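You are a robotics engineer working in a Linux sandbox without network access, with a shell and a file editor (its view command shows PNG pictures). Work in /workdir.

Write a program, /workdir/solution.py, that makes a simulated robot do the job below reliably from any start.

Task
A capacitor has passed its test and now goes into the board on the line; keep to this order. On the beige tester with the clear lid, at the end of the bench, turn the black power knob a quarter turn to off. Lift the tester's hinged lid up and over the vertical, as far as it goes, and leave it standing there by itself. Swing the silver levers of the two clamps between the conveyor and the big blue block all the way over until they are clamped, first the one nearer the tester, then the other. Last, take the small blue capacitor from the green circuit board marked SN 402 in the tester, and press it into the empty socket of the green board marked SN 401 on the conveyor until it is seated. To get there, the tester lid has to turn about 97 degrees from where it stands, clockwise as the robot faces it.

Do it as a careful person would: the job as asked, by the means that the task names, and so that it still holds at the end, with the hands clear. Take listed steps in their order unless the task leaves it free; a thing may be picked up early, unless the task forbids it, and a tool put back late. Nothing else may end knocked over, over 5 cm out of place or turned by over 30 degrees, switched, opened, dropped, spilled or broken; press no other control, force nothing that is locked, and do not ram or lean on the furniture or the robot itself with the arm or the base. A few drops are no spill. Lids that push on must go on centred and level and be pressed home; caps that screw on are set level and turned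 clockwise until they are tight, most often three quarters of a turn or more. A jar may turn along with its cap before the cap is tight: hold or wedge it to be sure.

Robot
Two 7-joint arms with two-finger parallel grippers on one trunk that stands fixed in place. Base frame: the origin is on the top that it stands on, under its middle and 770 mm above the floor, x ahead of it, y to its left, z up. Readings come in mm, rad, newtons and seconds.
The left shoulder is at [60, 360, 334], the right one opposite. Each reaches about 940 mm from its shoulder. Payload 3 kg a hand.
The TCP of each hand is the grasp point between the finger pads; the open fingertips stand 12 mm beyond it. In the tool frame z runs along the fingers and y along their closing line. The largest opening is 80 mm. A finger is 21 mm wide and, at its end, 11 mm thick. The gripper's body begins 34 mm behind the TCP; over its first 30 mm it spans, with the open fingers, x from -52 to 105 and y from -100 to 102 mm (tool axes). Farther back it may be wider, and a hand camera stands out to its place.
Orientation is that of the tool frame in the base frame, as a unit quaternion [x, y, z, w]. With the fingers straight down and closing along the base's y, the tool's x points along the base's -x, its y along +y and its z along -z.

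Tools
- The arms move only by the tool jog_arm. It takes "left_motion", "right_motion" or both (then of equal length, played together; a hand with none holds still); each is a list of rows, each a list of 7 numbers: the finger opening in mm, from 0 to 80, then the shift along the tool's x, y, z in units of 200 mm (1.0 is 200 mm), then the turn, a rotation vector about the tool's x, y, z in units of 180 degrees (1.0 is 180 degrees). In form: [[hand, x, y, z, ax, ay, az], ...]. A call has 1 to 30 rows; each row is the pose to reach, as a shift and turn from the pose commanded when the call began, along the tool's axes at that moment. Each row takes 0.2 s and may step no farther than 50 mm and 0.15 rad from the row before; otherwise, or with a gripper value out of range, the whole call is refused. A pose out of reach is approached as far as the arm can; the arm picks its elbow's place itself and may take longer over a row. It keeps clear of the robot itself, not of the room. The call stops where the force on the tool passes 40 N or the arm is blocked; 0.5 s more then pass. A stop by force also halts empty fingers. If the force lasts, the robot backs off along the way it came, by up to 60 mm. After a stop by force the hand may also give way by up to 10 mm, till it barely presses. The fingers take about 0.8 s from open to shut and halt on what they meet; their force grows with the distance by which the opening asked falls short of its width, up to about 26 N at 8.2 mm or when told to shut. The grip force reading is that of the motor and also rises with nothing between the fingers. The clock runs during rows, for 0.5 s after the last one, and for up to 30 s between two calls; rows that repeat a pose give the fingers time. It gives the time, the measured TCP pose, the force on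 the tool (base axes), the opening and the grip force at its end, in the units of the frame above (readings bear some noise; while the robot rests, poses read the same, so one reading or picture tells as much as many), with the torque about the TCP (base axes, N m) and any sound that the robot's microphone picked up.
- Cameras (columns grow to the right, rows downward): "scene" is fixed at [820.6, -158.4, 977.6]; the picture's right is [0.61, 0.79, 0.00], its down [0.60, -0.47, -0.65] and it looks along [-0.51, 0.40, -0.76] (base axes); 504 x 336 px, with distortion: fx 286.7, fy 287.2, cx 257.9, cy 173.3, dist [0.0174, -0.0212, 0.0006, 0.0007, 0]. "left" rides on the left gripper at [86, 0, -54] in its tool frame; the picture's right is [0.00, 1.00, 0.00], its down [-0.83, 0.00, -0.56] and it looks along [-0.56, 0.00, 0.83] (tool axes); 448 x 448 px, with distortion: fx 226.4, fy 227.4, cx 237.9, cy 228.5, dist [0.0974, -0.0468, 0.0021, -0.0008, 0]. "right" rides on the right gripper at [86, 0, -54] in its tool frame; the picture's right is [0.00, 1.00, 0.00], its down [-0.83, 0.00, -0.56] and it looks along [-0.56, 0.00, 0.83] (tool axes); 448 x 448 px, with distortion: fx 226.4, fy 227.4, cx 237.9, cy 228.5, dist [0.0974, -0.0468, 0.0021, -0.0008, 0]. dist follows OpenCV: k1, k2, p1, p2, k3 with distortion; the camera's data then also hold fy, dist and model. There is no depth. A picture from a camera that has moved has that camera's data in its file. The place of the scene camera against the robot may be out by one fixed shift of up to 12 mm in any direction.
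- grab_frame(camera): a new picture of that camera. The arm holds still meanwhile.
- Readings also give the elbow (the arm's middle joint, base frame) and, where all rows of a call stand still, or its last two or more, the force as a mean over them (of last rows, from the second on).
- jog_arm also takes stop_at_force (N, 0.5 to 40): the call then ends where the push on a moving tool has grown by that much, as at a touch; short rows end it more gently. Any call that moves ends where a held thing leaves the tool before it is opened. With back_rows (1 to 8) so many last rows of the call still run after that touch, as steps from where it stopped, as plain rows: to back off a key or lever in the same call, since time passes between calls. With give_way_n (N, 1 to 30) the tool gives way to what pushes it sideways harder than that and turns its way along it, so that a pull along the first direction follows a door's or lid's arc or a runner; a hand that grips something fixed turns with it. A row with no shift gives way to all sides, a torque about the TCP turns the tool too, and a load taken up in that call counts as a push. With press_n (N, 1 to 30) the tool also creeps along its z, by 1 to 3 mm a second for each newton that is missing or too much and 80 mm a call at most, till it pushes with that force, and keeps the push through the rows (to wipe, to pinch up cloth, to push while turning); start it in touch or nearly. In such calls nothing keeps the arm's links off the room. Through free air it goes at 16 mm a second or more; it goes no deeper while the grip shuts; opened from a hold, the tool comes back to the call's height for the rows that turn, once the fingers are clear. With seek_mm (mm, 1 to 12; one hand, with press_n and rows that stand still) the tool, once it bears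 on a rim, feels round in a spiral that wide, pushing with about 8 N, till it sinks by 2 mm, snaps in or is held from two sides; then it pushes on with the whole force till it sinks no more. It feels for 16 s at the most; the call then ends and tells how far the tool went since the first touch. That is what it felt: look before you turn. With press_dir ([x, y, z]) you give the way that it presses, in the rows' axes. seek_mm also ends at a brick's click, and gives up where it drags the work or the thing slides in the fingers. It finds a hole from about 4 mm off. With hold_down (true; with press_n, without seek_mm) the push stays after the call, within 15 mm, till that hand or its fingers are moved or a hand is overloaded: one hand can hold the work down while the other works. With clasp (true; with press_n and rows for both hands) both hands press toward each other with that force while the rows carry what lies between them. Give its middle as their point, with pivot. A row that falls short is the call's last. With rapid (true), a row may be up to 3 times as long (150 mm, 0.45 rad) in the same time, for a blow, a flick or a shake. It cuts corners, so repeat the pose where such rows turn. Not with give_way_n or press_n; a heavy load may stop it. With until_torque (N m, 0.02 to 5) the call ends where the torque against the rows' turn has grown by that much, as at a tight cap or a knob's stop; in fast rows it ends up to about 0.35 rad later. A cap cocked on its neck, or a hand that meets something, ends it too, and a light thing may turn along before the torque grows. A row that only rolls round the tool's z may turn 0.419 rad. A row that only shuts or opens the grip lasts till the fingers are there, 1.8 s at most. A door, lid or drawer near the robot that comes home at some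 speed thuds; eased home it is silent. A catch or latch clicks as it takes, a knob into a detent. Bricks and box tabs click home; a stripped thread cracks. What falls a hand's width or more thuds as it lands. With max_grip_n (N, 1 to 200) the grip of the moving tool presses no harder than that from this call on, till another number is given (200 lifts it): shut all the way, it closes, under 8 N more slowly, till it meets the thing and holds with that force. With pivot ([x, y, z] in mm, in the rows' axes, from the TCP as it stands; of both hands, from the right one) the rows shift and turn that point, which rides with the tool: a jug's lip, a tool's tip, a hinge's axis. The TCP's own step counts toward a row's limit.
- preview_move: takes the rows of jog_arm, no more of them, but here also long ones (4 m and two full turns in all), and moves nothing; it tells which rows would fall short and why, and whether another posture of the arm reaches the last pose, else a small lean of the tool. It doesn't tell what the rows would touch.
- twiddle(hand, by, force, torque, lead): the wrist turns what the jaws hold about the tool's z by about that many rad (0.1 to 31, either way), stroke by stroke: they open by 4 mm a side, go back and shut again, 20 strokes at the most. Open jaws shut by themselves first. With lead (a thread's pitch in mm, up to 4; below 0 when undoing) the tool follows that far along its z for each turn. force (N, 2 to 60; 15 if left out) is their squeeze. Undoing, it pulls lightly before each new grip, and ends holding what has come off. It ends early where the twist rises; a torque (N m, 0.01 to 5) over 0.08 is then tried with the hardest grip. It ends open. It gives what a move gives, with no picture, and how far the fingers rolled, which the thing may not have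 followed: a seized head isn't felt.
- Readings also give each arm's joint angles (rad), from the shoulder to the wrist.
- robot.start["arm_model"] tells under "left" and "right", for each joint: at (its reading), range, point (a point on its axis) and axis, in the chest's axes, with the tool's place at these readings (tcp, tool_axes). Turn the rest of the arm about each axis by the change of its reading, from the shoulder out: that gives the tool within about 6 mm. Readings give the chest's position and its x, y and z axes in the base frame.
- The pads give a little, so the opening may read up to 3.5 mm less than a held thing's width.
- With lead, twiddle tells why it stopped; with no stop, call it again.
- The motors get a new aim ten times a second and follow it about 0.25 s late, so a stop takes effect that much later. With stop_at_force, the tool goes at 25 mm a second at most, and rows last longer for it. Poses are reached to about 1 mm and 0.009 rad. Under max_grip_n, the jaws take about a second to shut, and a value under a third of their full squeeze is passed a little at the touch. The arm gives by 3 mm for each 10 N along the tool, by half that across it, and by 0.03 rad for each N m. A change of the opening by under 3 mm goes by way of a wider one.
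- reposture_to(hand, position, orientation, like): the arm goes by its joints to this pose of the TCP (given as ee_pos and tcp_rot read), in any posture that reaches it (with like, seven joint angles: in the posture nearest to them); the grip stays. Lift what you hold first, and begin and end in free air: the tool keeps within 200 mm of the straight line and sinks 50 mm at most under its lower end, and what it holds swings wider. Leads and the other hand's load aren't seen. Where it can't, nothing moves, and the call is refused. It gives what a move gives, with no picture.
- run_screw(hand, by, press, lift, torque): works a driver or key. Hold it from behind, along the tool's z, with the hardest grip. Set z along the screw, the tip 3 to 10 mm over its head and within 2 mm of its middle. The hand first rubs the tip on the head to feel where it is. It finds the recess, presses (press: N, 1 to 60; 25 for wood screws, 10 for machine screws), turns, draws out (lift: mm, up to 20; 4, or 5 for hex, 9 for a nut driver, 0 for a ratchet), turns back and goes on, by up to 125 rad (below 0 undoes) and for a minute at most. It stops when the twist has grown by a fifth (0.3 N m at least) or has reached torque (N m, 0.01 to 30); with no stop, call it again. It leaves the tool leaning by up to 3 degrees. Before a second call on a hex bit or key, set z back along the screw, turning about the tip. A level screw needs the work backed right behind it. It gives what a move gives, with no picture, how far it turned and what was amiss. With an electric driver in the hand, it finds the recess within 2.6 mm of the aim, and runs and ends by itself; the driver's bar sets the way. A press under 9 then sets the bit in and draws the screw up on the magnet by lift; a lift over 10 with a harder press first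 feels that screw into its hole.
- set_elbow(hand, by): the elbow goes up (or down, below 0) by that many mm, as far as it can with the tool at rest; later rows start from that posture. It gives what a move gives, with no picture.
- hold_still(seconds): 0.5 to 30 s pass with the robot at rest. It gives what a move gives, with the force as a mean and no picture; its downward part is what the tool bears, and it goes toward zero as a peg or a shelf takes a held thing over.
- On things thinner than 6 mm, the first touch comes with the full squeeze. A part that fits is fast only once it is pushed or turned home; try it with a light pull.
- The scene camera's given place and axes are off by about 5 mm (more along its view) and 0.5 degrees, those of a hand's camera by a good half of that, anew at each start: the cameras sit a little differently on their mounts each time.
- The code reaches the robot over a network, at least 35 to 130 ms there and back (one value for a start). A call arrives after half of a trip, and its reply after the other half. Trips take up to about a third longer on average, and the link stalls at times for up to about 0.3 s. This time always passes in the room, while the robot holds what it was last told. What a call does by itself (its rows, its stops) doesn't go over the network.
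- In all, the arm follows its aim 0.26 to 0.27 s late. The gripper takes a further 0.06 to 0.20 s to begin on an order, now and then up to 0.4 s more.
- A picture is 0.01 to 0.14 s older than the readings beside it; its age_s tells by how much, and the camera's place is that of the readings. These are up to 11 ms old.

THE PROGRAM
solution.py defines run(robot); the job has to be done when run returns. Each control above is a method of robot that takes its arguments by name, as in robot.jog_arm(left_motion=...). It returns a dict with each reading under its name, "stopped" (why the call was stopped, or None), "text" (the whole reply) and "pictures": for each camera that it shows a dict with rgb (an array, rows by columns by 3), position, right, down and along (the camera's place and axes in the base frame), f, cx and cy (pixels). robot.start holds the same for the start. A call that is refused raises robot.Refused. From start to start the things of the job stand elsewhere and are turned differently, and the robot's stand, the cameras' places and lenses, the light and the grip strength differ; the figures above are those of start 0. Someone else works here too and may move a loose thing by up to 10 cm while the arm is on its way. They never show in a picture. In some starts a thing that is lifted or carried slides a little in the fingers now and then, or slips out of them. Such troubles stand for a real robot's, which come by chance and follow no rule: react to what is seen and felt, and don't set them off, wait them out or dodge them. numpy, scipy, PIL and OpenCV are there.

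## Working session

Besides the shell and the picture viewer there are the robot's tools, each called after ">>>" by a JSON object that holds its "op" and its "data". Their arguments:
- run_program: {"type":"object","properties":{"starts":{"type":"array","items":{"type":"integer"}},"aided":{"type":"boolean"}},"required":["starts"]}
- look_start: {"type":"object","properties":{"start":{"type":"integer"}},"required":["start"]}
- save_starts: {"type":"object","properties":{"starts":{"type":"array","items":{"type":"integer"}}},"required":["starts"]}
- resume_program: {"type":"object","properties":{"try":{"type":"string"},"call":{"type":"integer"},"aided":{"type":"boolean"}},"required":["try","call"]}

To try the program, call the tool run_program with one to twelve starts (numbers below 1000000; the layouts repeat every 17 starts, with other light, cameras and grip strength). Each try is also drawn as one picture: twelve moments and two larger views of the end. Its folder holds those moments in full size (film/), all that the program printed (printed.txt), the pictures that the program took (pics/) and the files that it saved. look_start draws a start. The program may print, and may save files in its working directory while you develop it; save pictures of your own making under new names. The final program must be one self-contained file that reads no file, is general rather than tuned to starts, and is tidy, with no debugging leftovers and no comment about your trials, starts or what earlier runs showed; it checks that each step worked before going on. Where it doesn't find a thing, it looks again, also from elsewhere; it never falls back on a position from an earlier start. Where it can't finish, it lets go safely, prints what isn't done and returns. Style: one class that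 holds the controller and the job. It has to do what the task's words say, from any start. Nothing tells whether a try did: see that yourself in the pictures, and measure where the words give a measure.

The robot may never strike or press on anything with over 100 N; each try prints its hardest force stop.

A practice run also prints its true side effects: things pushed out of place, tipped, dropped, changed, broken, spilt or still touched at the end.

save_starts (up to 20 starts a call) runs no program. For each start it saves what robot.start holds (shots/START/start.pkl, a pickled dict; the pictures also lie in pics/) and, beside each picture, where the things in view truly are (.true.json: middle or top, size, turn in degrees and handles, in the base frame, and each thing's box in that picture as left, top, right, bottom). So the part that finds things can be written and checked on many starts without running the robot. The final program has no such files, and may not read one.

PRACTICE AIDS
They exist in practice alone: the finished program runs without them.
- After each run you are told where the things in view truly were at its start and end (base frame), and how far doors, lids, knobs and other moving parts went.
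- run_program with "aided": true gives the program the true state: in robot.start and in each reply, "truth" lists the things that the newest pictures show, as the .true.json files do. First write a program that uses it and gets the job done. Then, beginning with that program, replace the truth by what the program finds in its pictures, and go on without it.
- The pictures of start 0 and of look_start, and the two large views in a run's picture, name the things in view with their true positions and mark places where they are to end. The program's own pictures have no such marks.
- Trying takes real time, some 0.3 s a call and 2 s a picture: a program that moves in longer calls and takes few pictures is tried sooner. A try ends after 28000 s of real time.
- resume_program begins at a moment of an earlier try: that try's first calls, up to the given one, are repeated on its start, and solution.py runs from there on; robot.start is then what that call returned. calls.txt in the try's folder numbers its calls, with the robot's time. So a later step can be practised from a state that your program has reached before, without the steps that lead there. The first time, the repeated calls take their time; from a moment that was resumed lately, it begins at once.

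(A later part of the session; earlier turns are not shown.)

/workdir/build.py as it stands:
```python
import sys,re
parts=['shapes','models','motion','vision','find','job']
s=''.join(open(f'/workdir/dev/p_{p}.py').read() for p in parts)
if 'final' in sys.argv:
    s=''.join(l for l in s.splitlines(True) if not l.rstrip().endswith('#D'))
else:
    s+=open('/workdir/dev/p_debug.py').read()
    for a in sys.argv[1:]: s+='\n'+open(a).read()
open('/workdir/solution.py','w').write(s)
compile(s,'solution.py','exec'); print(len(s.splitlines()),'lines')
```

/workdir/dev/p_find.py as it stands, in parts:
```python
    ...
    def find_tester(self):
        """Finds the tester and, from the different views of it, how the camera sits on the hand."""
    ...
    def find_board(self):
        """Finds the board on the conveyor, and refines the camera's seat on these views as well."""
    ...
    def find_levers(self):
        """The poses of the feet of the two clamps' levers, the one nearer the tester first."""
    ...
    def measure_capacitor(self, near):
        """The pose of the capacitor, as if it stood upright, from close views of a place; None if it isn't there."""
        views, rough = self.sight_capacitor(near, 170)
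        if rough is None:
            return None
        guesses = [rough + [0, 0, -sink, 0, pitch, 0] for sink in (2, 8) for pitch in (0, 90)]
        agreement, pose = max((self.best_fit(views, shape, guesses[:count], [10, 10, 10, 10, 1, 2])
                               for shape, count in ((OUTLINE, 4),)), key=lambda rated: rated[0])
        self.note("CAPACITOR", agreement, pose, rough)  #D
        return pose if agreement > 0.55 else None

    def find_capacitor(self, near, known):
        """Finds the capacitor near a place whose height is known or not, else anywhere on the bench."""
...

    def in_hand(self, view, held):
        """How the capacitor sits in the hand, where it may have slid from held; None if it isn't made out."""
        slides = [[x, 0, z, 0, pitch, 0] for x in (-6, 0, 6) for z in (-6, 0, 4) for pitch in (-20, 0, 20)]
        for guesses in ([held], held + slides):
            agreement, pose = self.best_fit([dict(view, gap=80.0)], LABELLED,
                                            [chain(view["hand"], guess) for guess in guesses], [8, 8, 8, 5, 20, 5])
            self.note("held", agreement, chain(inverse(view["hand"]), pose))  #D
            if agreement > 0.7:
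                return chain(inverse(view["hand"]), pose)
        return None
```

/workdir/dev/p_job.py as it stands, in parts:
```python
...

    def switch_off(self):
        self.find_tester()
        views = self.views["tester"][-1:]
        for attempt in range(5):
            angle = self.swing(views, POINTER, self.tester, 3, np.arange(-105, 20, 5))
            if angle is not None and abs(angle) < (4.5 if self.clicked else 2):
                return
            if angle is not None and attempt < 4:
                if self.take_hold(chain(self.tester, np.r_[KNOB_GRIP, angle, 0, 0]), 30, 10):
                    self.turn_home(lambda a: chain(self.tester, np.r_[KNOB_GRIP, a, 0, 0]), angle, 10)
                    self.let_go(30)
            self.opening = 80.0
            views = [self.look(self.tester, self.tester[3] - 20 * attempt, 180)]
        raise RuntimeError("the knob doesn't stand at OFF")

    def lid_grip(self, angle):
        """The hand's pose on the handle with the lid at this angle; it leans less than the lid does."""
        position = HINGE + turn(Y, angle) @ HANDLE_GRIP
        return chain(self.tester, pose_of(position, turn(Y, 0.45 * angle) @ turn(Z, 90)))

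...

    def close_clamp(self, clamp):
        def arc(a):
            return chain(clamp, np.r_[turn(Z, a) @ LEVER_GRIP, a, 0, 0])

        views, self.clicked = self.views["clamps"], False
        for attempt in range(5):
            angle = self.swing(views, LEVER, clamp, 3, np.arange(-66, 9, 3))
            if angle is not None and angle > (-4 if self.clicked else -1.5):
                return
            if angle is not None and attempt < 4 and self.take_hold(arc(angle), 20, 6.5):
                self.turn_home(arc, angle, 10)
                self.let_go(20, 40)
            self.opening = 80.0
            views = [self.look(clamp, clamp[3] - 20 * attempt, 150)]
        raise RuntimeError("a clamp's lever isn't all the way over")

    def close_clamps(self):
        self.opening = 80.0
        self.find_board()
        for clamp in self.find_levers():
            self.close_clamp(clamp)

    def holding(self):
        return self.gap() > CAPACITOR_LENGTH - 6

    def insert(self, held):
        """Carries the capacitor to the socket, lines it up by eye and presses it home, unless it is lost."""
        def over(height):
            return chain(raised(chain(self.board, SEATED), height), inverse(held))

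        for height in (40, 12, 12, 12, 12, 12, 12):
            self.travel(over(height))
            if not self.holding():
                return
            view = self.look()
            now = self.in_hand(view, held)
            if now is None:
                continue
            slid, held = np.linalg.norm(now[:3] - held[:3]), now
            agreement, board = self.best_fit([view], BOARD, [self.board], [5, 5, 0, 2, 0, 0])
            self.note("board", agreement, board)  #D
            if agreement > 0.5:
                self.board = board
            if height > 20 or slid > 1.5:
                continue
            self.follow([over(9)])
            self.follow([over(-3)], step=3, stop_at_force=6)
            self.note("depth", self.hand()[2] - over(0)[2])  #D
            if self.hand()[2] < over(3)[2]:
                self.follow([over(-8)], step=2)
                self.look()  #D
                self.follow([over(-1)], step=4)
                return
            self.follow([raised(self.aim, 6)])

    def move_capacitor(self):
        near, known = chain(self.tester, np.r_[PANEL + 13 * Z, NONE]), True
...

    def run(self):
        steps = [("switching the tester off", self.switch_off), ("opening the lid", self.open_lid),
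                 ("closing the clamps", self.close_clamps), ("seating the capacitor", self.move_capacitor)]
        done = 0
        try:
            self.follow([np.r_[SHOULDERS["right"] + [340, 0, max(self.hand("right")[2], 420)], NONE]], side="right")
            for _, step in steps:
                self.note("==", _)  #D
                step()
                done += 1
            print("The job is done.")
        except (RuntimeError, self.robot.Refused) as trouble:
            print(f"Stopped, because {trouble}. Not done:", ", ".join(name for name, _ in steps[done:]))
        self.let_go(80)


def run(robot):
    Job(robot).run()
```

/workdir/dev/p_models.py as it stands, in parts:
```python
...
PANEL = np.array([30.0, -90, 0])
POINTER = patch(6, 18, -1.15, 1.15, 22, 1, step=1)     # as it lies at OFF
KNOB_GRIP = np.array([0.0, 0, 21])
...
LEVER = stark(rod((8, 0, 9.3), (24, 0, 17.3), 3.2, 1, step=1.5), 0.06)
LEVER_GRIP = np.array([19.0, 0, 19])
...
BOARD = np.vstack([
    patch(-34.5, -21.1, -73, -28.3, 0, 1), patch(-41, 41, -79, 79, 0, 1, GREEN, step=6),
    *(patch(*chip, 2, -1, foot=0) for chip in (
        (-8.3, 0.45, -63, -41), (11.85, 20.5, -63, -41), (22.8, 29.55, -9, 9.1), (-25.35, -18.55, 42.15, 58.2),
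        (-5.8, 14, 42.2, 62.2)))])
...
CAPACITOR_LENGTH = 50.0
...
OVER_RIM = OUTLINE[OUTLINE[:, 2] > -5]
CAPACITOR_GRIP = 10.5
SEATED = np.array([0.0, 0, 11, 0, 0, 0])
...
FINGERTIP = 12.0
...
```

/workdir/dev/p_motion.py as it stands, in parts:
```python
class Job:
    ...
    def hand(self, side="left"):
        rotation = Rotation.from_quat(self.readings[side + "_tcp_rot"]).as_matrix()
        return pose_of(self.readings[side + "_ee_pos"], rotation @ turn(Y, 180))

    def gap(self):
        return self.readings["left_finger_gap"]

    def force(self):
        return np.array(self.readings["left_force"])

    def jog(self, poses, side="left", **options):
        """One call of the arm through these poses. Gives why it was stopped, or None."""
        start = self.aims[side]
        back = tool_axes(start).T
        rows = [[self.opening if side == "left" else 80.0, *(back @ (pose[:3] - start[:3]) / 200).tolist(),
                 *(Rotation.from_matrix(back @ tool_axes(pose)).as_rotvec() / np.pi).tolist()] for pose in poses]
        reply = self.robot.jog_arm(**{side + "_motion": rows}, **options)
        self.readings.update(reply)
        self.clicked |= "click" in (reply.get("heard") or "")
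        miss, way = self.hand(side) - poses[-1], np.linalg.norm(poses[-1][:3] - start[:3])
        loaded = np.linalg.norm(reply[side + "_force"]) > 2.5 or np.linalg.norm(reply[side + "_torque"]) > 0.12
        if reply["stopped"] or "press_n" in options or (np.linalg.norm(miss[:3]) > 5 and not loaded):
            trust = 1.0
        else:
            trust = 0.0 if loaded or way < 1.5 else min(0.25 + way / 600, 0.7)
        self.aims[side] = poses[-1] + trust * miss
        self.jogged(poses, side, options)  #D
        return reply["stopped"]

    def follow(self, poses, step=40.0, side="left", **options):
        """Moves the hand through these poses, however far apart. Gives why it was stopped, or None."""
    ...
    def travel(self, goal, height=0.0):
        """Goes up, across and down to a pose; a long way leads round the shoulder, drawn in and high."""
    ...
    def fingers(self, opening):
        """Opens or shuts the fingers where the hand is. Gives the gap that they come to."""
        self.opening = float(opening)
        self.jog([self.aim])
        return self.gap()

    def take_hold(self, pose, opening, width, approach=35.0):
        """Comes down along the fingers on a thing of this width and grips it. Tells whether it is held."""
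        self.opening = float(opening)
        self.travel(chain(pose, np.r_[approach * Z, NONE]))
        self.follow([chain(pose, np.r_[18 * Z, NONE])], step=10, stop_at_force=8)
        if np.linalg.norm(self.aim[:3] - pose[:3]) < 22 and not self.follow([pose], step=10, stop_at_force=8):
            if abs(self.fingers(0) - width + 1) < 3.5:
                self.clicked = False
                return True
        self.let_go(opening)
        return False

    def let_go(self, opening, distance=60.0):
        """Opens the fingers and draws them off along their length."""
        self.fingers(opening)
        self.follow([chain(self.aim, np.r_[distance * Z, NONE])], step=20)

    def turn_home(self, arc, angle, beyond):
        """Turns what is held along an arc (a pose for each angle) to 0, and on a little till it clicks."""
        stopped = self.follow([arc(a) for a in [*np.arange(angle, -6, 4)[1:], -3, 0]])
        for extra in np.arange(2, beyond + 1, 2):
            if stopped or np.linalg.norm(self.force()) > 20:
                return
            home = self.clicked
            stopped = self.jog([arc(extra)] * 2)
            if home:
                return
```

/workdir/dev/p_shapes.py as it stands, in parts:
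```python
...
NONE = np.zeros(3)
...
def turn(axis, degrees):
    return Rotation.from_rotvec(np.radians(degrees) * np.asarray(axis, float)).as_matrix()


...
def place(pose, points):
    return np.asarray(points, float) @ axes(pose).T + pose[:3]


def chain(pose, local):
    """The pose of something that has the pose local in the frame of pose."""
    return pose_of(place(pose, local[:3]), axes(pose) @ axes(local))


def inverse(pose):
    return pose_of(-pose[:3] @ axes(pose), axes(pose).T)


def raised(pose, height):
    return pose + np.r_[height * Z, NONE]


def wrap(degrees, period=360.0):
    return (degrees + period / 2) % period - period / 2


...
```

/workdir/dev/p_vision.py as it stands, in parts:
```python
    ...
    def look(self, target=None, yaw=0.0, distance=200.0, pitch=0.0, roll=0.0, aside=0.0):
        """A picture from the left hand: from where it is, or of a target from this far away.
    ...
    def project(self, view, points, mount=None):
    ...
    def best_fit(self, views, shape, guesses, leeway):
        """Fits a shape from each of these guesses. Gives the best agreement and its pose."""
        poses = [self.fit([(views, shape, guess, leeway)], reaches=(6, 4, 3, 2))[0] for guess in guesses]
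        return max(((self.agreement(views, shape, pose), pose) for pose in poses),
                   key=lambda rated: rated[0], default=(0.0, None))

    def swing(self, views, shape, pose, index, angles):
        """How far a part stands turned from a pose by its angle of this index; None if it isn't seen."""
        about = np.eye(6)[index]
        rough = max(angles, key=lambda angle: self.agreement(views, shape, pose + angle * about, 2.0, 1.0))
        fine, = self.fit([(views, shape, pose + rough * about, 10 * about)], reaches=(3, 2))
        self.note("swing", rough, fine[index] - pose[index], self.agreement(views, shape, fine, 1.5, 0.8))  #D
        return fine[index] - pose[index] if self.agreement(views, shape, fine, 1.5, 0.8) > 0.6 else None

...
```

```bash
cd /workdir; python3 - <<'E'
p='dev/p_motion.py'; s=open(p).read()
s=s[:s.index("    def turn_home")]+'''    def turn_home(self, arc, angle, beyond):
        """Turns what is held along an arc (a pose for each angle) to 0, and on till it clicks and meets its stop."""
        stopped, past_click = self.follow([arc(a) for a in [*np.arange(angle, -6, 4)[1:], -3, 0]]), 0
        for extra in np.arange(2, beyond, 2):
            if stopped or past_click == 3 or np.linalg.norm(self.force()) > 20 or abs(self.twist()) > 0.75:
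                return
            past_click += self.clicked
            stopped = self.jog([arc(extra)] * 2)

'''
s=s.replace('''    def jog(self''','''    def twist(self):
        return self.readings["left_torque"][2]

    def jog(self''')
s=s.replace('''            if abs(self.fingers(0) - width + 1) < 3.5:
                self.clicked = False
                return True''','''            if abs(self.fingers(0) - width + 1) < 3.5:
                return True''')
open(p,'w').write(s)

p='dev/p_find.py'; s=open(p).read()
a=s.index("        guesses = [rough + [0, 0, -sink"); b=s.index('        self.note("CAPACITOR"')
s=s[:a]+'''        agreement, pose = self.best_fit(views, OVER_RIM, [raised(rough, -2), raised(rough, -8)], [10, 10, 10, 10, 0, 3])
'''+s[b:]
s=s.replace('''    def in_hand(self''','''    def printed(self, view, capacitor, normal):
        """Whether the capacitor's face with this normal bears the white print."""
        across, along = np.meshgrid(np.linspace(-4, 4, 9), np.linspace(-18, 18, 73), indexing="ij")
        grid = 10.5 * normal + across[..., None] * np.cross(normal, Y) + along[..., None] * Y
        pixels = self.project(view, place(capacitor, grid)).astype(np.float32)
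        red = cv2.remap(view["colour"][..., 0], pixels, None, cv2.INTER_LINEAR)
        self.note("print", abs(red[:, 4:] - red[:, :-4]).mean() / (red.mean() + 20))  #D
        return abs(red[:, 4:] - red[:, :-4]).mean() > 0.08 * (red.mean() + 20)

    def in_hand(self''')
open(p,'w').write(s)

p='dev/p_job.py'; s=open(p).read()
a=s.index("    def switch_off"); b=s.index("    def lid_grip")
s=s[:a]+'''    def turn_over(self, views, shape, pivot, grip, width, swing):
        """Turns a knob or lever, which swings this far about the upright, till it is home. Tells whether it is."""
        def arc(a):
            return chain(pivot, np.r_[turn(Z, a) @ grip, a, 0, 0])

        turns, self.clicked = 0, False
        for attempt in range(5):
            angle = self.swing(views, shape, pivot, 3, np.arange(-swing - 9, 12, 3))
            if angle is not None and abs(angle) < (8 if turns > 1 else 5 * self.clicked):
                return True
            if angle is not None and attempt < 4 and self.take_hold(arc(angle), 3 * width, width):
                self.turn_home(arc, angle, swing / 4)
                self.let_go(3 * width, 45)
                turns += 1
            self.opening = 80.0
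            views = [self.look(pivot, pivot[3] - 20 * attempt, 165)]
        return False

    def switch_off(self):
        self.find_tester()
        if not self.turn_over(self.views["tester"][-1:], POINTER, self.tester, KNOB_GRIP, 10, 90):
            raise RuntimeError("the knob doesn't stand at OFF")

'''+s[b:]
a=s.index("    def close_clamp(self"); b=s.index("    def run(self")
s=s[:a]+'''    def close_clamps(self):
        self.opening = 80.0
        self.find_board()
        for foot in self.find_levers():
            if not self.turn_over(self.views["clamps"], LEVER, foot, LEVER_GRIP, 6.5, 58):
                raise RuntimeError("a clamp's lever isn't all the way over")

    def holding(self):
        return self.gap() > CAPACITOR_LENGTH - 6

    def roll_over(self, capacitor, first, last):
        """Takes the capacitor with the hand leaning one way, and lets it tip onto its next face the other way."""
        def leaning(pitch, lift):
            return chain(raised(np.r_[capacitor[:4], pitch, 0], lift), np.r_[CAPACITOR_GRIP * Z, NONE])

        if self.take_hold(leaning(first, 3.5), 70, CAPACITOR_LENGTH):
            self.follow([leaning(first, 20), leaning(last, 20)], step=10)
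            self.follow([leaning(last, 8)], step=4, stop_at_force=4)
            self.let_go(66)

    def pick_up(self, capacitor):
        """Lifts the capacitor if it lies there with its print up, else rolls it over. Tells whether it is held."""
        capacitor = np.r_[capacitor[:3], wrap(capacitor[3], 180), 0, 0]
        self.opening = 70.0
        self.travel(raised(capacitor, CAPACITOR_GRIP + 35))
        view = self.look()
        self.note("still there", self.agreement([view], OVER_RIM, capacitor, 4.0))  #D
        if self.agreement([view], OVER_RIM, capacitor, 4.0) < 0.4:
            return False
        if not self.printed(view, capacitor, Z):
            self.roll_over(capacitor, *((-20, 40) if self.printed(view, capacitor, -X) else (40, -20)))
            return False
        if not self.take_hold(raised(capacitor, CAPACITOR_GRIP), 70, CAPACITOR_LENGTH):
            return False
        self.follow([raised(self.aim, 12)], step=4)
        return True

    def insert(self):
        """Carries the capacitor to the socket, lines it up by eye and sets it in. Tells whether it went in."""
        def over(height):
            return chain(raised(chain(self.board, SEATED), height), inverse(held))

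        held = np.r_[-CAPACITOR_GRIP * Z, NONE]
        for height in (40, 12, 12, 12, 12, 12, 12, 12):
            if self.holding():
                self.travel(over(height))
            if not self.holding():
                return False
            view = self.look()
            now = self.in_hand(view, held)
            if now is None:
                continue
            slid, held = np.linalg.norm(now[:3] - held[:3]), now
            agreement, board = self.best_fit([view], BOARD, [self.board], [5, 5, 0, 2, 0, 0])
            self.note("board", agreement, board)  #D
            if agreement > 0.5:
                self.board = board
            if height > 20 or slid > 1.5:
                continue
            self.follow([over(9)])
            self.follow([over(-3)], step=3, stop_at_force=7)
            self.note("depth", self.hand()[2] - over(0)[2])  #D
            if self.hand()[2] < over(3)[2]:
                return True
            self.follow([raised(self.aim, 6)])
        return False

    def press_home(self):
        """Presses on the capacitor's top with the shut fingertips."""
        top = chain(self.board, SEATED + np.r_[(11 + FINGERTIP) * Z, NONE])
        top[3:] = wrap(top[3], 180), 0, 0
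        self.travel(raised(top, 15))
        self.fingers(0)
        if self.follow([raised(top, -3)], step=4, stop_at_force=5):
            self.follow([raised(self.aim, -6)], step=2)
            self.note("top", self.hand()[2] - top[2])  #D
        self.follow([raised(self.aim, 8), raised(self.aim, 30)], step=8)

    def move_capacitor(self):
        near, known = chain(self.tester, np.r_[PANEL + 13 * Z, NONE]), True
        for attempt in range(9):
            near, known = self.find_capacitor(near, known), True
            offset = chain(inverse(chain(self.board, SEATED)), near)
            self.note("offset", offset)  #D
            if np.linalg.norm(offset[:2]) < 3.5 and offset[2] < 1.4 and abs(offset[5]) < 3.5:
                return
            if attempt < 8 and self.pick_up(near):
                inserted = self.insert()
                near, known = raised(self.hand(), -CAPACITOR_GRIP), self.holding()
                self.let_go(66, 30)
                if inserted:
                    self.press_home()
        raise RuntimeError("the capacitor isn't seated")

'''+s[b:]
open(p,'w').write(s)
E
python3 build.py
cat > sm.sh <<'E'
#!/bin/bash
# sm.sh RUN : one-line summaries of the capacitor step
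for d in runs/$1*; do echo "--- $d $(cat $d/printed.txt)"; sed -n '/== seating/,$p' $d/log.txt | grep -E "^(held|depth|offset|rough|top|print|still)|leaves|left the|slip" | sed 's/  */ /g; s/\[ /[/g; s/^offset \[-[45][0-9][0-9].*/pick/' | cut -c1-${2:-60} | tr '\n' ';'; echo; done
E
chmod +x sm.sh
```

```text
843 lines
```

>>> {"op": "run_program", "data": {"starts": [21,22,23,24,25,26,27,29,30,31]}}

```text
start 21: the program ran to its end; ended at 196 s after 96 calls; force stops 1, the hardest at 45 N; side effects: cap was not pressed home; picture: runs/015_start21/film.png
truly, at the start (base frame, mm): tester power switch middle [-5.0, 800.0, 70.0], turned to 90.0 degrees (shut 0.0, open 90.0); tester lid middle [150.0, 710.0, 94.0], turned to -0.0 degrees (shut 0.0, open 100.0); left swing clamp middle [614.0, 151.0, 199.0], turned to 0.0 degrees (shut 0.0, open 58.0); right swing clamp middle [614.0, 23.0, 198.0], turned to 0.0 degrees (shut 0.0, open 58.0); blue capacitor middle [-9.0, 710.0, 74.0], turned -90.0 degrees; board SN 401 socket top [524.0, 74.0, 157.0], turned -90.0 degrees; circuit board middle [524.0, 74.0, 159.0], turned -90.0 degrees; board carrier middle [524.0, 74.0, 156.0], turned -90.0 degrees; circuit board middle [-9.0, 710.0, 64.0], turned -90.0 degrees
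truly, at the end (base frame, mm): tester power switch middle [-5.0, 800.0, 70.0], turned to 0.0 degrees (shut 0.0, open 90.0); tester lid middle [276.0, 710.0, 152.0], turned to 100.0 degrees (shut 0.0, open 100.0); left swing clamp middle [594.0, 137.0, 199.0], turned to 58.0 degrees (shut 0.0, open 58.0); right swing clamp middle [594.0, 9.0, 198.0], turned to 58.0 degrees (shut 0.0, open 58.0); blue capacitor middle [170.0, 647.0, 78.0], turned -21.0 degrees; board SN 401 socket top [524.0, 73.0, 157.0], turned -90.0 degrees; board carrier middle [524.0, 609.0, 156.0], turned -90.0 degrees; test button middle [-2.0, 615.0, 65.0], slid to -0.0 (shut 0.0, open 3.0); circuit board middle [1.0, 710.0, 64.0], turned -86.0 degrees; board carrier middle [524.0, -426.0, 156.0], turned -90.0 degrees; small pin header middle [625.0, -358.0, 165.0], turned -115.0 degrees; small pin header middle [628.0, -382.0, 165.0], turned -68.0 degrees; small pin header middle [631.0, -406.0, 165.0], turned -71.0 degrees; small pin header middle [625.0, -430.0, 165.0], turned -74.0 degrees; board tester plug middle [288.0, 980.0, 95.0], turned -90.0 degrees; small pin header middle [654.0, -362.0, 165.0], turned -77.0 degrees
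truly, parts that move: tester power switch turns from 0 (shut) to 90 (open) degrees: 90 at the start, -0 to 90 on the way, 0 at the end; tester lid turns from 0 (shut) to 100 (open) degrees: -0 at the start, -0 to 100 on the way, 100 at the end; left swing clamp turns from 0 (shut) to 58 (open) degrees: 0 at the start, 0 to 58 on the way, 58 at the end; right swing clamp turns from 0 (shut) to 58 (open) degrees: 0 at the start, 0 to 58 on the way, 58 at the end; test button slides from 0 (shut) to 3 (open) mm: -0 at the start, -0 to -0 on the way, -0 at the end; left socket contact slides from 0 (shut) to 2 (open) mm: -0 at the start, -0 to -0 on the way, -0 at the end; left clamp piston slides from 0 (shut) to 4 (open) mm: -0 at the start, -0 to 1.6 on the way, 1.6 at the end; right socket contact slides from 0 (shut) to 2 (open) mm: -0 at the start, -0 to -0 on the way, -0 at the end
Stopped, because something is in the arm's way. Not done: seating the capacitor

start 22: the program ran to its end; ended at 218 s after 108 calls; force stops 0; side effects: none; picture: runs/015_start22/film.png
truly, at the start (base frame, mm): tester power switch middle [45.0, 750.0, 70.0], turned to 90.0 degrees (shut 0.0, open 90.0); tester lid middle [200.0, 660.0, 94.0], turned to -0.0 degrees (shut 0.0, open 100.0); left swing clamp middle [664.0, 101.0, 199.0], turned to 0.0 degrees (shut 0.0, open 58.0); right swing clamp middle [664.0, -27.0, 198.0], turned to 0.0 degrees (shut 0.0, open 58.0); blue capacitor middle [42.0, 660.0, 73.0], turned -90.0 degrees; board SN 401 socket top [574.0, 24.0, 157.0], turned -90.0 degrees; circuit board middle [574.0, 24.0, 159.0], turned -90.0 degrees; board carrier middle [574.0, 24.0, 156.0], turned -90.0 degrees; circuit board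 middle [42.0, 660.0, 64.0], turned -90.0 degrees; test button middle [48.0, 565.0, 65.0], slid to -0.0 (shut 0.0, open 3.0); board tester plug middle [338.0, 930.0, 95.0], turned -90.0 degrees
truly, at the end (base frame, mm): tester power switch middle [45.0, 750.0, 70.0], turned to 0.0 degrees (shut 0.0, open 90.0); tester lid middle [326.0, 660.0, 152.0], turned to 100.0 degrees (shut 0.0, open 100.0); left swing clamp middle [644.0, 87.0, 199.0], turned to 58.0 degrees (shut 0.0, open 58.0); right swing clamp middle [644.0, -41.0, 198.0], turned to 58.0 degrees (shut 0.0, open 58.0); blue capacitor middle [574.0, 23.0, 168.0], turned -90.0 degrees; board SN 401 socket top [574.0, 23.0, 157.0], turned -90.0 degrees; left clamp piston middle [618.0, 92.0, 169.0], slid to 1.6 (shut 0.0, open 4.0); circuit board middle [574.0, 23.0, 159.0], turned -90.0 degrees; right clamp piston middle [618.0, -35.0, 169.0], slid to 1.6 (shut 0.0, open 4.0); board carrier middle [574.0, 23.0, 156.0], turned -90.0 degrees; board carrier middle [574.0, -476.0, 156.0], turned -90.0 degrees; small pin header middle [675.0, -408.0, 165.0], turned -115.0 degrees; small pin header middle [678.0, -432.0, 165.0], turned -68.0 degrees; small pin header middle [681.0, -456.0, 165.0], turned -71.0 degrees; small pin header middle [675.0, -480.0, 165.0], turned -74.0 degrees; small pin header middle [704.0, -412.0, 165.0], turned -77.0 degrees
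truly, parts that move: tester power switch turns from 0 (shut) to 90 (open) degrees: 90 at the start, -0 to 90 on the way, 0 at the end; tester lid turns from 0 (shut) to 100 (open) degrees: -0 at the start, -0 to 100 on the way, 100 at the end; left swing clamp turns from 0 (shut) to 58 (open) degrees: 0 at the start, 0 to 58 on the way, 58 at the end; right swing clamp turns from 0 (shut) to 58 (open) degrees: 0 at the start, 0 to 58 on the way, 58 at the end; test button slides from 0 (shut) to 3 (open) mm: -0 at the start, -0 to -0 on the way, -0 at the end; main switch turns from 0 (shut) to 90 (open) degrees: 90 at the start, 90 to 90 on the way, 90 at the end; left socket contact slides from 0 (shut) to 2 (open) mm: -0 at the start, -0 to 0.5 on the way, 0.5 at the end; left clamp piston slides from 0 (shut) to 4 (open) mm: -0 at the start, -0 to 1.6 on the way, 1.6 at the end
The job is done.

start 23: the program ran to its end; ended at 227 s after 114 calls; force stops 0; side effects: none; picture: runs/015_start23/film.png
truly, at the start (base frame, mm): tester power switch middle [-5.0, 800.0, 70.0], turned to 90.0 degrees (shut 0.0, open 90.0); tester lid middle [150.0, 710.0, 94.0], turned to -0.0 degrees (shut 0.0, open 100.0); left swing clamp middle [614.0, 151.0, 199.0], turned to 0.0 degrees (shut 0.0, open 58.0); right swing clamp middle [614.0, 23.0, 198.0], turned to 0.0 degrees (shut 0.0, open 58.0); blue capacitor middle [-15.0, 710.0, 73.0], turned -90.0 degrees; board SN 401 socket top [524.0, 74.0, 157.0], turned -90.0 degrees; circuit board middle [524.0, 74.0, 159.0], turned -90.0 degrees; board carrier middle [524.0, 74.0, 156.0], turned -90.0 degrees; circuit board middle [-15.0, 710.0, 64.0], turned -90.0 degrees; test button middle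 [-2.0, 615.0, 65.0], slid to -0.0 (shut 0.0, open 3.0)
truly, at the end (base frame, mm): tester power switch middle [-5.0, 800.0, 70.0], turned to 0.0 degrees (shut 0.0, open 90.0); tester lid middle [276.0, 710.0, 152.0], turned to 100.0 degrees (shut 0.0, open 100.0); left swing clamp middle [594.0, 137.0, 199.0], turned to 58.0 degrees (shut 0.0, open 58.0); right swing clamp middle [594.0, 9.0, 198.0], turned to 58.0 degrees (shut 0.0, open 58.0); blue capacitor middle [524.0, 71.0, 168.0], turned -90.0 degrees; board SN 401 socket top [524.0, 71.0, 157.0], turned -90.0 degrees; left clamp piston middle [568.0, 142.0, 169.0], slid to 1.6 (shut 0.0, open 4.0); circuit board middle [524.0, 71.0, 159.0], turned -90.0 degrees; right clamp piston middle [568.0, 15.0, 169.0], slid to 1.6 (shut 0.0, open 4.0); board carrier middle [524.0, 73.0, 156.0], turned -90.0 degrees; board carrier middle [524.0, -426.0, 156.0], turned -90.0 degrees; small pin header middle [625.0, -358.0, 165.0], turned -115.0 degrees; small pin header middle [628.0, -382.0, 165.0], turned -68.0 degrees; small pin header middle [625.0, -430.0, 165.0], turned -74.0 degrees; small pin header middle [631.0, -406.0, 165.0], turned -71.0 degrees; small pin header middle [654.0, -362.0, 165.0], turned -77.0 degrees
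truly, parts that move: tester power switch turns from 0 (shut) to 90 (open) degrees: 90 at the start, -0 to 90 on the way, 0 at the end; tester lid turns from 0 (shut) to 100 (open) degrees: -0 at the start, -0 to 100 on the way, 100 at the end; left swing clamp turns from 0 (shut) to 58 (open) degrees: 0 at the start, 0 to 58 on the way, 58 at the end; right swing clamp turns from 0 (shut) to 58 (open) degrees: 0 at the start, 0 to 58 on the way, 58 at the end; test button slides from 0 (shut) to 3 (open) mm: -0 at the start, -0 to -0 on the way, -0 at the end; left socket contact slides from 0 (shut) to 2 (open) mm: -0 at the start, -0 to 0.5 on the way, 0.5 at the end; left clamp piston slides from 0 (shut) to 4 (open) mm: -0 at the start, -0 to 1.6 on the way, 1.6 at the end; right socket contact slides from 0 (shut) to 2 (open) mm: -0 at the start, -0 to 0.6 on the way, 0.5 at the end
The job is done.

start 24: the program ran to its end; ended at 227 s after 118 calls; force stops 0; side effects: none; picture: runs/015_start24/film.png
truly, at the start (base frame, mm): tester power switch middle [-5.0, 800.0, 70.0], turned to 90.0 degrees (shut 0.0, open 90.0); tester lid middle [150.0, 710.0, 94.0], turned to -0.0 degrees (shut 0.0, open 100.0); left swing clamp middle [614.0, 151.0, 199.0], turned to 0.0 degrees (shut 0.0, open 58.0); right swing clamp middle [614.0, 23.0, 198.0], turned to 0.0 degrees (shut 0.0, open 58.0); blue capacitor middle [23.0, 710.0, 73.0], turned -90.0 degrees; board SN 401 socket top [524.0, 74.0, 157.0], turned -90.0 degrees; circuit board middle [524.0, 74.0, 159.0], turned -90.0 degrees; board carrier middle [524.0, 74.0, 156.0], turned -90.0 degrees; left socket contact middle [524.0, 100.0, 159.0], slid to -0.0 (shut 0.0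, open 2.0); left clamp piston middle [605.0, 176.0, 170.0], slid to -0.0 (shut 0.0, open 4.0); board carrier middle [524.0, 609.0, 156.0], turned -90.0 degrees
truly, at the end (base frame, mm): tester power switch middle [-5.0, 800.0, 70.0], turned to 0.0 degrees (shut 0.0, open 90.0); tester lid middle [276.0, 710.0, 152.0], turned to 100.0 degrees (shut 0.0, open 100.0); left swing clamp middle [594.0, 137.0, 199.0], turned to 58.0 degrees (shut 0.0, open 58.0); right swing clamp middle [594.0, 9.0, 198.0], turned to 58.0 degrees (shut 0.0, open 58.0); blue capacitor middle [523.0, 72.0, 168.0], turned -90.0 degrees; board SN 401 socket top [523.0, 72.0, 157.0], turned -90.0 degrees; left clamp piston middle [568.0, 142.0, 169.0], slid to 1.6 (shut 0.0, open 4.0); circuit board middle [523.0, 72.0, 159.0], turned -90.0 degrees; right clamp piston middle [568.0, 15.0, 169.0], slid to 1.6 (shut 0.0, open 4.0); board carrier middle [524.0, 74.0, 156.0], turned -90.0 degrees; board carrier middle [524.0, -426.0, 156.0], turned -90.0 degrees; small pin header middle [625.0, -358.0, 165.0], turned -115.0 degrees; small pin header middle [628.0, -382.0, 165.0], turned -68.0 degrees; small pin header middle [625.0, -430.0, 165.0], turned -74.0 degrees; small pin header middle [631.0, -406.0, 165.0], turned -71.0 degrees; small pin header middle [654.0, -362.0, 165.0], turned -77.0 degrees
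truly, parts that move: tester power switch turns from 0 (shut) to 90 (open) degrees: 90 at the start, -0 to 90 on the way, 0 at the end; tester lid turns from 0 (shut) to 100 (open) degrees: -0 at the start, -0 to 100 on the way, 100 at the end; left swing clamp turns from 0 (shut) to 58 (open) degrees: 0 at the start, 0 to 58 on the way, 58 at the end; right swing clamp turns from 0 (shut) to 58 (open) degrees: 0 at the start, 0 to 58 on the way, 58 at the end; left socket contact slides from 0 (shut) to 2 (open) mm: -0 at the start, -0 to 0.5 on the way, 0.5 at the end; left clamp piston slides from 0 (shut) to 4 (open) mm: -0 at the start, -0 to 1.6 on the way, 1.6 at the end; test button slides from 0 (shut) to 3 (open) mm: -0 at the start, -0 to -0 on the way, -0 at the end; right socket contact slides from 0 (shut) to 2 (open) mm: -0 at the start, -0 to 0.5 on the way, 0.5 at the end
The job is done.

start 25: the program ran to its end; ended at 206 s after 104 calls; force stops 0; side effects: none; picture: runs/015_start25/film.png
truly, at the start (base frame, mm): tester power switch middle [-5.0, 800.0, 70.0], turned to 90.0 degrees (shut 0.0, open 90.0); tester lid middle [150.0, 710.0, 94.0], turned to -0.0 degrees (shut 0.0, open 100.0); left swing clamp middle [614.0, 151.0, 199.0], turned to 0.0 degrees (shut 0.0, open 58.0); right swing clamp middle [614.0, 23.0, 198.0], turned to 0.0 degrees (shut 0.0, open 58.0); blue capacitor middle [-16.0, 710.0, 73.0], turned -90.0 degrees; board SN 401 socket top [524.0, 74.0, 157.0], turned -90.0 degrees; circuit board middle [524.0, 74.0, 159.0], turned -90.0 degrees; board carrier middle [524.0, 74.0, 156.0], turned -90.0 degrees; circuit board middle [-16.0, 710.0, 64.0], turned -90.0 degrees; test button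 middle [-2.0, 615.0, 65.0], slid to -0.0 (shut 0.0, open 3.0); board tester plug middle [288.0, 980.0, 95.0], turned -90.0 degrees; board tester cord middle [157.0, 936.0, 10.0]
truly, at the end (base frame, mm): tester power switch middle [-5.0, 800.0, 70.0], turned to -0.0 degrees (shut 0.0, open 90.0); tester lid middle [276.0, 710.0, 152.0], turned to 100.0 degrees (shut 0.0, open 100.0); left swing clamp middle [594.0, 137.0, 199.0], turned to 58.0 degrees (shut 0.0, open 58.0); right swing clamp middle [594.0, 9.0, 198.0], turned to 58.0 degrees (shut 0.0, open 58.0); blue capacitor middle [526.0, 73.0, 168.0], turned -90.0 degrees; board SN 401 socket top [526.0, 73.0, 157.0], turned -90.0 degrees; left clamp piston middle [568.0, 142.0, 169.0], slid to 1.6 (shut 0.0, open 4.0); circuit board middle [526.0, 73.0, 159.0], turned -90.0 degrees; right clamp piston middle [568.0, 15.0, 169.0], slid to 1.6 (shut 0.0, open 4.0); board carrier middle [524.0, 73.0, 156.0], turned -90.0 degrees; board carrier middle [524.0, -426.0, 156.0], turned -90.0 degrees; small pin header middle [625.0, -358.0, 165.0], turned -115.0 degrees; small pin header middle [628.0, -382.0, 165.0], turned -68.0 degrees; small pin header middle [625.0, -430.0, 165.0], turned -74.0 degrees; small pin header middle [631.0, -406.0, 165.0], turned -71.0 degrees; small pin header middle [654.0, -362.0, 165.0], turned -77.0 degrees
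truly, parts that move: tester power switch turns from 0 (shut) to 90 (open) degrees: 90 at the start, -0 to 90 on the way, -0 at the end; tester lid turns from 0 (shut) to 100 (open) degrees: -0 at the start, -0 to 100 on the way, 100 at the end; left swing clamp turns from 0 (shut) to 58 (open) degrees: 0 at the start, 0 to 58 on the way, 58 at the end; right swing clamp turns from 0 (shut) to 58 (open) degrees: 0 at the start, 0 to 58 on the way, 58 at the end; test button slides from 0 (shut) to 3 (open) mm: -0 at the start, -0 to -0 on the way, -0 at the end; left socket contact slides from 0 (shut) to 2 (open) mm: -0 at the start, -0 to 0.5 on the way, 0.4 at the end; left clamp piston slides from 0 (shut) to 4 (open) mm: -0 at the start, -0 to 1.6 on the way, 1.6 at the end; right socket contact slides from 0 (shut) to 2 (open) mm: -0 at the start, -0 to 0.5 on the way, 0.5 at the end
The job is done.

start 26: the program ran to its end; ended at 207 s after 107 calls; force stops 0; side effects: none; picture: runs/015_start26/film.png
truly, at the start (base frame, mm): tester power switch middle [-5.0, 800.0, 70.0], turned to 90.0 degrees (shut 0.0, open 90.0); tester lid middle [150.0, 710.0, 94.0], turned to -0.0 degrees (shut 0.0, open 100.0); left swing clamp middle [614.0, 151.0, 199.0], turned to 0.0 degrees (shut 0.0, open 58.0); right swing clamp middle [614.0, 23.0, 198.0], turned to 0.0 degrees (shut 0.0, open 58.0); blue capacitor middle [33.0, 710.0, 74.0], turned -90.0 degrees; board SN 401 socket top [524.0, 74.0, 157.0], turned -90.0 degrees; circuit board middle [524.0, 74.0, 159.0], turned -90.0 degrees; board carrier middle [524.0, 74.0, 156.0], turned -90.0 degrees; circuit board middle [33.0, 710.0, 64.0], turned -90.0 degrees; test button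 middle [-2.0, 615.0, 65.0], slid to -0.0 (shut 0.0, open 3.0)
truly, at the end (base frame, mm): tester power switch middle [-5.0, 800.0, 70.0], turned to 0.0 degrees (shut 0.0, open 90.0); tester lid middle [276.0, 710.0, 152.0], turned to 100.0 degrees (shut 0.0, open 100.0); left swing clamp middle [594.0, 137.0, 199.0], turned to 58.0 degrees (shut 0.0, open 58.0); right swing clamp middle [594.0, 9.0, 198.0], turned to 58.0 degrees (shut 0.0, open 58.0); blue capacitor middle [524.0, 73.0, 168.0], turned -90.0 degrees; board SN 401 socket top [524.0, 73.0, 157.0], turned -90.0 degrees; left clamp piston middle [568.0, 142.0, 169.0], slid to 1.6 (shut 0.0, open 4.0); left socket contact middle [524.0, 99.0, 159.0], slid to 0.5 (shut 0.0, open 2.0); circuit board middle [524.0, 73.0, 159.0], turned -90.0 degrees; right clamp piston middle [568.0, 15.0, 169.0], slid to 1.6 (shut 0.0, open 4.0); board carrier middle [524.0, 73.0, 156.0], turned -90.0 degrees; board carrier middle [524.0, -426.0, 156.0], turned -90.0 degrees; small pin header middle [625.0, -358.0, 165.0], turned -115.0 degrees; small pin header middle [628.0, -382.0, 165.0], turned -68.0 degrees; small pin header middle [631.0, -406.0, 165.0], turned -71.0 degrees; small pin header middle [625.0, -430.0, 165.0], turned -74.0 degrees
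truly, parts that move: tester power switch turns from 0 (shut) to 90 (open) degrees: 90 at the start, -0 to 90 on the way, 0 at the end; tester lid turns from 0 (shut) to 100 (open) degrees: -0 at the start, -0 to 100 on the way, 100 at the end; left swing clamp turns from 0 (shut) to 58 (open) degrees: 0 at the start, 0 to 58 on the way, 58 at the end; right swing clamp turns from 0 (shut) to 58 (open) degrees: 0 at the start, 0 to 58 on the way, 58 at the end; test button slides from 0 (shut) to 3 (open) mm: -0 at the start, -0 to -0 on the way, -0 at the end; left socket contact slides from 0 (shut) to 2 (open) mm: -0 at the start, -0 to 0.5 on the way, 0.5 at the end; left clamp piston slides from 0 (shut) to 4 (open) mm: -0 at the start, -0 to 1.6 on the way, 1.6 at the end; right socket contact slides from 0 (shut) to 2 (open) mm: -0 at the start, -0 to 0.5 on the way, 0.5 at the end
The job is done.

start 27: the program ran to its end; ended at 203 s after 102 calls; force stops 0; side effects: none; picture: runs/015_start27/film.png
truly, at the start (base frame, mm): tester power switch middle [45.0, 800.0, 70.0], turned to 90.0 degrees (shut 0.0, open 90.0); tester lid middle [200.0, 710.0, 94.0], turned to -0.0 degrees (shut 0.0, open 100.0); left swing clamp middle [664.0, 151.0, 199.0], turned to 0.0 degrees (shut 0.0, open 58.0); right swing clamp middle [664.0, 23.0, 198.0], turned to 0.0 degrees (shut 0.0, open 58.0); blue capacitor middle [35.0, 710.0, 73.0], turned -90.0 degrees; board SN 401 socket top [574.0, 74.0, 157.0], turned -90.0 degrees; circuit board middle [574.0, 74.0, 159.0], turned -90.0 degrees; board carrier middle [574.0, 74.0, 156.0], turned -90.0 degrees; circuit board middle [35.0, 710.0, 64.0], turned -90.0 degrees
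truly, at the end (base frame, mm): tester power switch middle [45.0, 800.0, 70.0], turned to 0.0 degrees (shut 0.0, open 90.0); tester lid middle [326.0, 710.0, 152.0], turned to 100.0 degrees (shut 0.0, open 100.0); left swing clamp middle [644.0, 137.0, 199.0], turned to 58.0 degrees (shut 0.0, open 58.0); right swing clamp middle [644.0, 9.0, 198.0], turned to 58.0 degrees (shut 0.0, open 58.0); blue capacitor middle [573.0, 74.0, 168.0], turned -90.0 degrees; board SN 401 socket top [574.0, 74.0, 157.0], turned -90.0 degrees; left clamp piston middle [618.0, 142.0, 169.0], slid to 1.6 (shut 0.0, open 4.0); circuit board middle [574.0, 74.0, 159.0], turned -90.0 degrees; board carrier middle [574.0, 73.0, 156.0], turned -90.0 degrees; right clamp piston middle [618.0, 15.0, 169.0], slid to 1.6 (shut 0.0, open 4.0); board carrier middle [574.0, -426.0, 156.0], turned -90.0 degrees; small pin header middle [675.0, -358.0, 165.0], turned -115.0 degrees; small pin header middle [678.0, -382.0, 165.0], turned -68.0 degrees; small pin header middle [675.0, -430.0, 165.0], turned -74.0 degrees; small pin header middle [681.0, -406.0, 165.0], turned -71.0 degrees; lamp switch middle [330.0, -495.0, 65.0], turned to 0.0 degrees (shut 0.0, open 90.0)
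truly, parts that move: tester power switch turns from 0 (shut) to 90 (open) degrees: 90 at the start, -0 to 90 on the way, 0 at the end; tester lid turns from 0 (shut) to 100 (open) degrees: -0 at the start, -0 to 100 on the way, 100 at the end; left swing clamp turns from 0 (shut) to 58 (open) degrees: 0 at the start, 0 to 58 on the way, 58 at the end; right swing clamp turns from 0 (shut) to 58 (open) degrees: 0 at the start, 0 to 58 on the way, 58 at the end; test button slides from 0 (shut) to 3 (open) mm: -0 at the start, -0 to -0 on the way, -0 at the end; left socket contact slides from 0 (shut) to 2 (open) mm: -0 at the start, -0 to 0.5 on the way, 0.4 at the end; left clamp piston slides from 0 (shut) to 4 (open) mm: -0 at the start, -0 to 1.6 on the way, 1.6 at the end; right socket contact slides from 0 (shut) to 2 (open) mm: -0 at the start, -0 to 0.6 on the way, 0.5 at the end
The job is done.

start 29: the program ran to its end; ended at 209 s after 111 calls; force stops 0; side effects: none; picture: runs/015_start29/film.png
truly, at the start (base frame, mm): tester power switch middle [45.0, 800.0, 70.0], turned to 90.0 degrees (shut 0.0, open 90.0); tester lid middle [200.0, 710.0, 94.0], turned to -0.0 degrees (shut 0.0, open 100.0); left swing clamp middle [664.0, 151.0, 199.0], turned to 0.0 degrees (shut 0.0, open 58.0); right swing clamp middle [664.0, 23.0, 198.0], turned to 0.0 degrees (shut 0.0, open 58.0); blue capacitor middle [67.0, 710.0, 73.0], turned -90.0 degrees; board SN 401 socket top [574.0, 74.0, 157.0], turned -90.0 degrees; circuit board middle [574.0, 74.0, 159.0], turned -90.0 degrees; board carrier middle [574.0, 74.0, 156.0], turned -90.0 degrees; circuit board middle [67.0, 710.0, 64.0], turned -90.0 degrees; test button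 middle [48.0, 615.0, 65.0], slid to -0.0 (shut 0.0, open 3.0)
truly, at the end (base frame, mm): tester power switch middle [45.0, 800.0, 70.0], turned to 0.0 degrees (shut 0.0, open 90.0); tester lid middle [326.0, 710.0, 152.0], turned to 100.0 degrees (shut 0.0, open 100.0); left swing clamp middle [644.0, 137.0, 199.0], turned to 58.0 degrees (shut 0.0, open 58.0); right swing clamp middle [644.0, 9.0, 198.0], turned to 58.0 degrees (shut 0.0, open 58.0); blue capacitor middle [572.0, 72.0, 168.0], turned -90.0 degrees; board SN 401 socket top [573.0, 72.0, 157.0], turned -90.0 degrees; left clamp piston middle [618.0, 142.0, 169.0], slid to 1.6 (shut 0.0, open 4.0); circuit board middle [573.0, 72.0, 159.0], turned -90.0 degrees; right clamp piston middle [618.0, 15.0, 169.0], slid to 1.6 (shut 0.0, open 4.0); board carrier middle [574.0, 74.0, 156.0], turned -90.0 degrees; board carrier middle [574.0, -426.0, 156.0], turned -90.0 degrees; small pin header middle [675.0, -358.0, 165.0], turned -115.0 degrees; small pin header middle [678.0, -382.0, 165.0], turned -68.0 degrees; small pin header middle [675.0, -430.0, 165.0], turned -74.0 degrees; small pin header middle [681.0, -406.0, 165.0], turned -71.0 degrees; lamp switch middle [330.0, -495.0, 65.0], turned to 0.0 degrees (shut 0.0, open 90.0)
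truly, parts that move: tester power switch turns from 0 (shut) to 90 (open) degrees: 90 at the start, -0 to 90 on the way, 0 at the end; tester lid turns from 0 (shut) to 100 (open) degrees: -0 at the start, -0 to 100 on the way, 100 at the end; left swing clamp turns from 0 (shut) to 58 (open) degrees: 0 at the start, 0 to 58 on the way, 58 at the end; right swing clamp turns from 0 (shut) to 58 (open) degrees: 0 at the start, 0 to 58 on the way, 58 at the end; test button slides from 0 (shut) to 3 (open) mm: -0 at the start, -0 to -0 on the way, -0 at the end; lamp switch turns from 0 (shut) to 90 (open) degrees: 0 at the start, 0 to 0 on the way, 0 at the end; main switch turns from 0 (shut) to 90 (open) degrees: 90 at the start, 90 to 90 on the way, 90 at the end; reverse button slides from 0 (shut) to 3 (open) mm: -0 at the start, -0 to -0 on the way, -0 at the end
The job is done.

start 30: the program ran to its end; ended at 212 s after 105 calls; force stops 0; side effects: none; picture: runs/015_start30/film.png
truly, at the start (base frame, mm): tester power switch middle [-5.0, 800.0, 70.0], turned to 90.0 degrees (shut 0.0, open 90.0); tester lid middle [150.0, 710.0, 94.0], turned to -0.0 degrees (shut 0.0, open 100.0); left swing clamp middle [614.0, 151.0, 199.0], turned to 0.0 degrees (shut 0.0, open 58.0); right swing clamp middle [614.0, 23.0, 198.0], turned to 0.0 degrees (shut 0.0, open 58.0); blue capacitor middle [-4.0, 710.0, 73.0], turned -90.0 degrees; board SN 401 socket top [524.0, 74.0, 157.0], turned -90.0 degrees; circuit board middle [524.0, 74.0, 159.0], turned -90.0 degrees; board carrier middle [524.0, 74.0, 156.0], turned -90.0 degrees; circuit board middle [-4.0, 710.0, 64.0], turned -90.0 degrees; test button middle [-2.0, 615.0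, 65.0], slid to -0.0 (shut 0.0, open 3.0)
truly, at the end (base frame, mm): tester power switch middle [-5.0, 800.0, 70.0], turned to 0.0 degrees (shut 0.0, open 90.0); tester lid middle [276.0, 710.0, 152.0], turned to 100.0 degrees (shut 0.0, open 100.0); left swing clamp middle [594.0, 137.0, 199.0], turned to 58.0 degrees (shut 0.0, open 58.0); right swing clamp middle [594.0, 9.0, 198.0], turned to 58.0 degrees (shut 0.0, open 58.0); blue capacitor middle [524.0, 74.0, 168.0], turned -90.0 degrees; board SN 401 socket top [524.0, 74.0, 157.0], turned -90.0 degrees; left clamp piston middle [568.0, 142.0, 169.0], slid to 1.6 (shut 0.0, open 4.0); circuit board middle [524.0, 74.0, 159.0], turned -90.0 degrees; right clamp piston middle [568.0, 15.0, 169.0], slid to 1.6 (shut 0.0, open 4.0); board carrier middle [524.0, 73.0, 156.0], turned -90.0 degrees; board carrier middle [524.0, -426.0, 156.0], turned -90.0 degrees; small pin header middle [625.0, -358.0, 165.0], turned -115.0 degrees; small pin header middle [628.0, -382.0, 165.0], turned -68.0 degrees; small pin header middle [631.0, -406.0, 165.0], turned -71.0 degrees; small pin header middle [625.0, -430.0, 165.0], turned -74.0 degrees; small pin header middle [654.0, -362.0, 165.0], turned -77.0 degrees
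truly, parts that move: tester power switch turns from 0 (shut) to 90 (open) degrees: 90 at the start, -0 to 90 on the way, 0 at the end; tester lid turns from 0 (shut) to 100 (open) degrees: -0 at the start, -0 to 100 on the way, 100 at the end; left swing clamp turns from 0 (shut) to 58 (open) degrees: 0 at the start, 0 to 58 on the way, 58 at the end; right swing clamp turns from 0 (shut) to 58 (open) degrees: 0 at the start, 0 to 58 on the way, 58 at the end; test button slides from 0 (shut) to 3 (open) mm: -0 at the start, -0 to -0 on the way, -0 at the end; left socket contact slides from 0 (shut) to 2 (open) mm: -0 at the start, -0 to 0.5 on the way, 0.5 at the end; left clamp piston slides from 0 (shut) to 4 (open) mm: -0 at the start, -0 to 1.6 on the way, 1.6 at the end; right socket contact slides from 0 (shut) to 2 (open) mm: -0 at the start, -0 to 0.5 on the way, 0.5 at the end
The job is done.

start 31: the program ran to its end; ended at 233 s after 120 calls; force stops 0; side effects: none; picture: runs/015_start31/film.png
truly, at the start (base frame, mm): tester power switch middle [-5.0, 750.0, 70.0], turned to 90.0 degrees (shut 0.0, open 90.0); tester lid middle [150.0, 660.0, 94.0], turned to -0.0 degrees (shut 0.0, open 100.0); left swing clamp middle [614.0, 101.0, 199.0], turned to 0.0 degrees (shut 0.0, open 58.0); right swing clamp middle [614.0, -27.0, 198.0], turned to 0.0 degrees (shut 0.0, open 58.0); blue capacitor middle [6.0, 660.0, 73.0], turned -90.0 degrees; board SN 401 socket top [524.0, 24.0, 157.0], turned -90.0 degrees; circuit board middle [524.0, 24.0, 159.0], turned -90.0 degrees; board carrier middle [524.0, 24.0, 156.0], turned -90.0 degrees; circuit board middle [6.0, 660.0, 64.0], turned -90.0 degrees; board tester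 plug middle [288.0, 930.0, 95.0], turned -90.0 degrees; test button middle [-2.0, 565.0, 65.0], slid to -0.0 (shut 0.0, open 3.0); board tester cord middle [157.0, 886.0, 10.0]
truly, at the end (base frame, mm): tester power switch middle [-5.0, 750.0, 70.0], turned to 0.0 degrees (shut 0.0, open 90.0); tester lid middle [276.0, 660.0, 152.0], turned to 100.0 degrees (shut 0.0, open 100.0); left swing clamp middle [594.0, 87.0, 199.0], turned to 58.0 degrees (shut 0.0, open 58.0); right swing clamp middle [594.0, -41.0, 198.0], turned to 58.0 degrees (shut 0.0, open 58.0); blue capacitor middle [524.0, 24.0, 168.0], turned -90.0 degrees; board SN 401 socket top [524.0, 24.0, 157.0], turned -90.0 degrees; left clamp piston middle [568.0, 92.0, 169.0], slid to 1.6 (shut 0.0, open 4.0); left socket contact middle [524.0, 50.0, 159.0], slid to 0.5 (shut 0.0, open 2.0); circuit board middle [524.0, 24.0, 159.0], turned -90.0 degrees; right clamp piston middle [568.0, -35.0, 169.0], slid to 1.6 (shut 0.0, open 4.0); board carrier middle [524.0, 23.0, 156.0], turned -90.0 degrees; board carrier middle [524.0, -476.0, 156.0], turned -90.0 degrees; small pin header middle [625.0, -408.0, 165.0], turned -115.0 degrees; small pin header middle [628.0, -432.0, 165.0], turned -68.0 degrees; small pin header middle [631.0, -456.0, 165.0], turned -71.0 degrees; small pin header middle [625.0, -480.0, 165.0], turned -74.0 degrees
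truly, parts that move: tester power switch turns from 0 (shut) to 90 (open) degrees: 90 at the start, -0 to 90 on the way, 0 at the end; tester lid turns from 0 (shut) to 100 (open) degrees: -0 at the start, -0 to 100 on the way, 100 at the end; left swing clamp turns from 0 (shut) to 58 (open) degrees: 0 at the start, 0 to 58 on the way, 58 at the end; right swing clamp turns from 0 (shut) to 58 (open) degrees: 0 at the start, 0 to 58 on the way, 58 at the end; test button slides from 0 (shut) to 3 (open) mm: -0 at the start, -0 to -0 on the way, -0 at the end; left socket contact slides from 0 (shut) to 2 (open) mm: -0 at the start, -0 to 0.5 on the way, 0.5 at the end; left clamp piston slides from 0 (shut) to 4 (open) mm: -0 at the start, -0 to 1.6 on the way, 1.6 at the end; right socket contact slides from 0 (shut) to 2 (open) mm: -0 at the start, -0 to 0.5 on the way, 0.5 at the end
The job is done.
```

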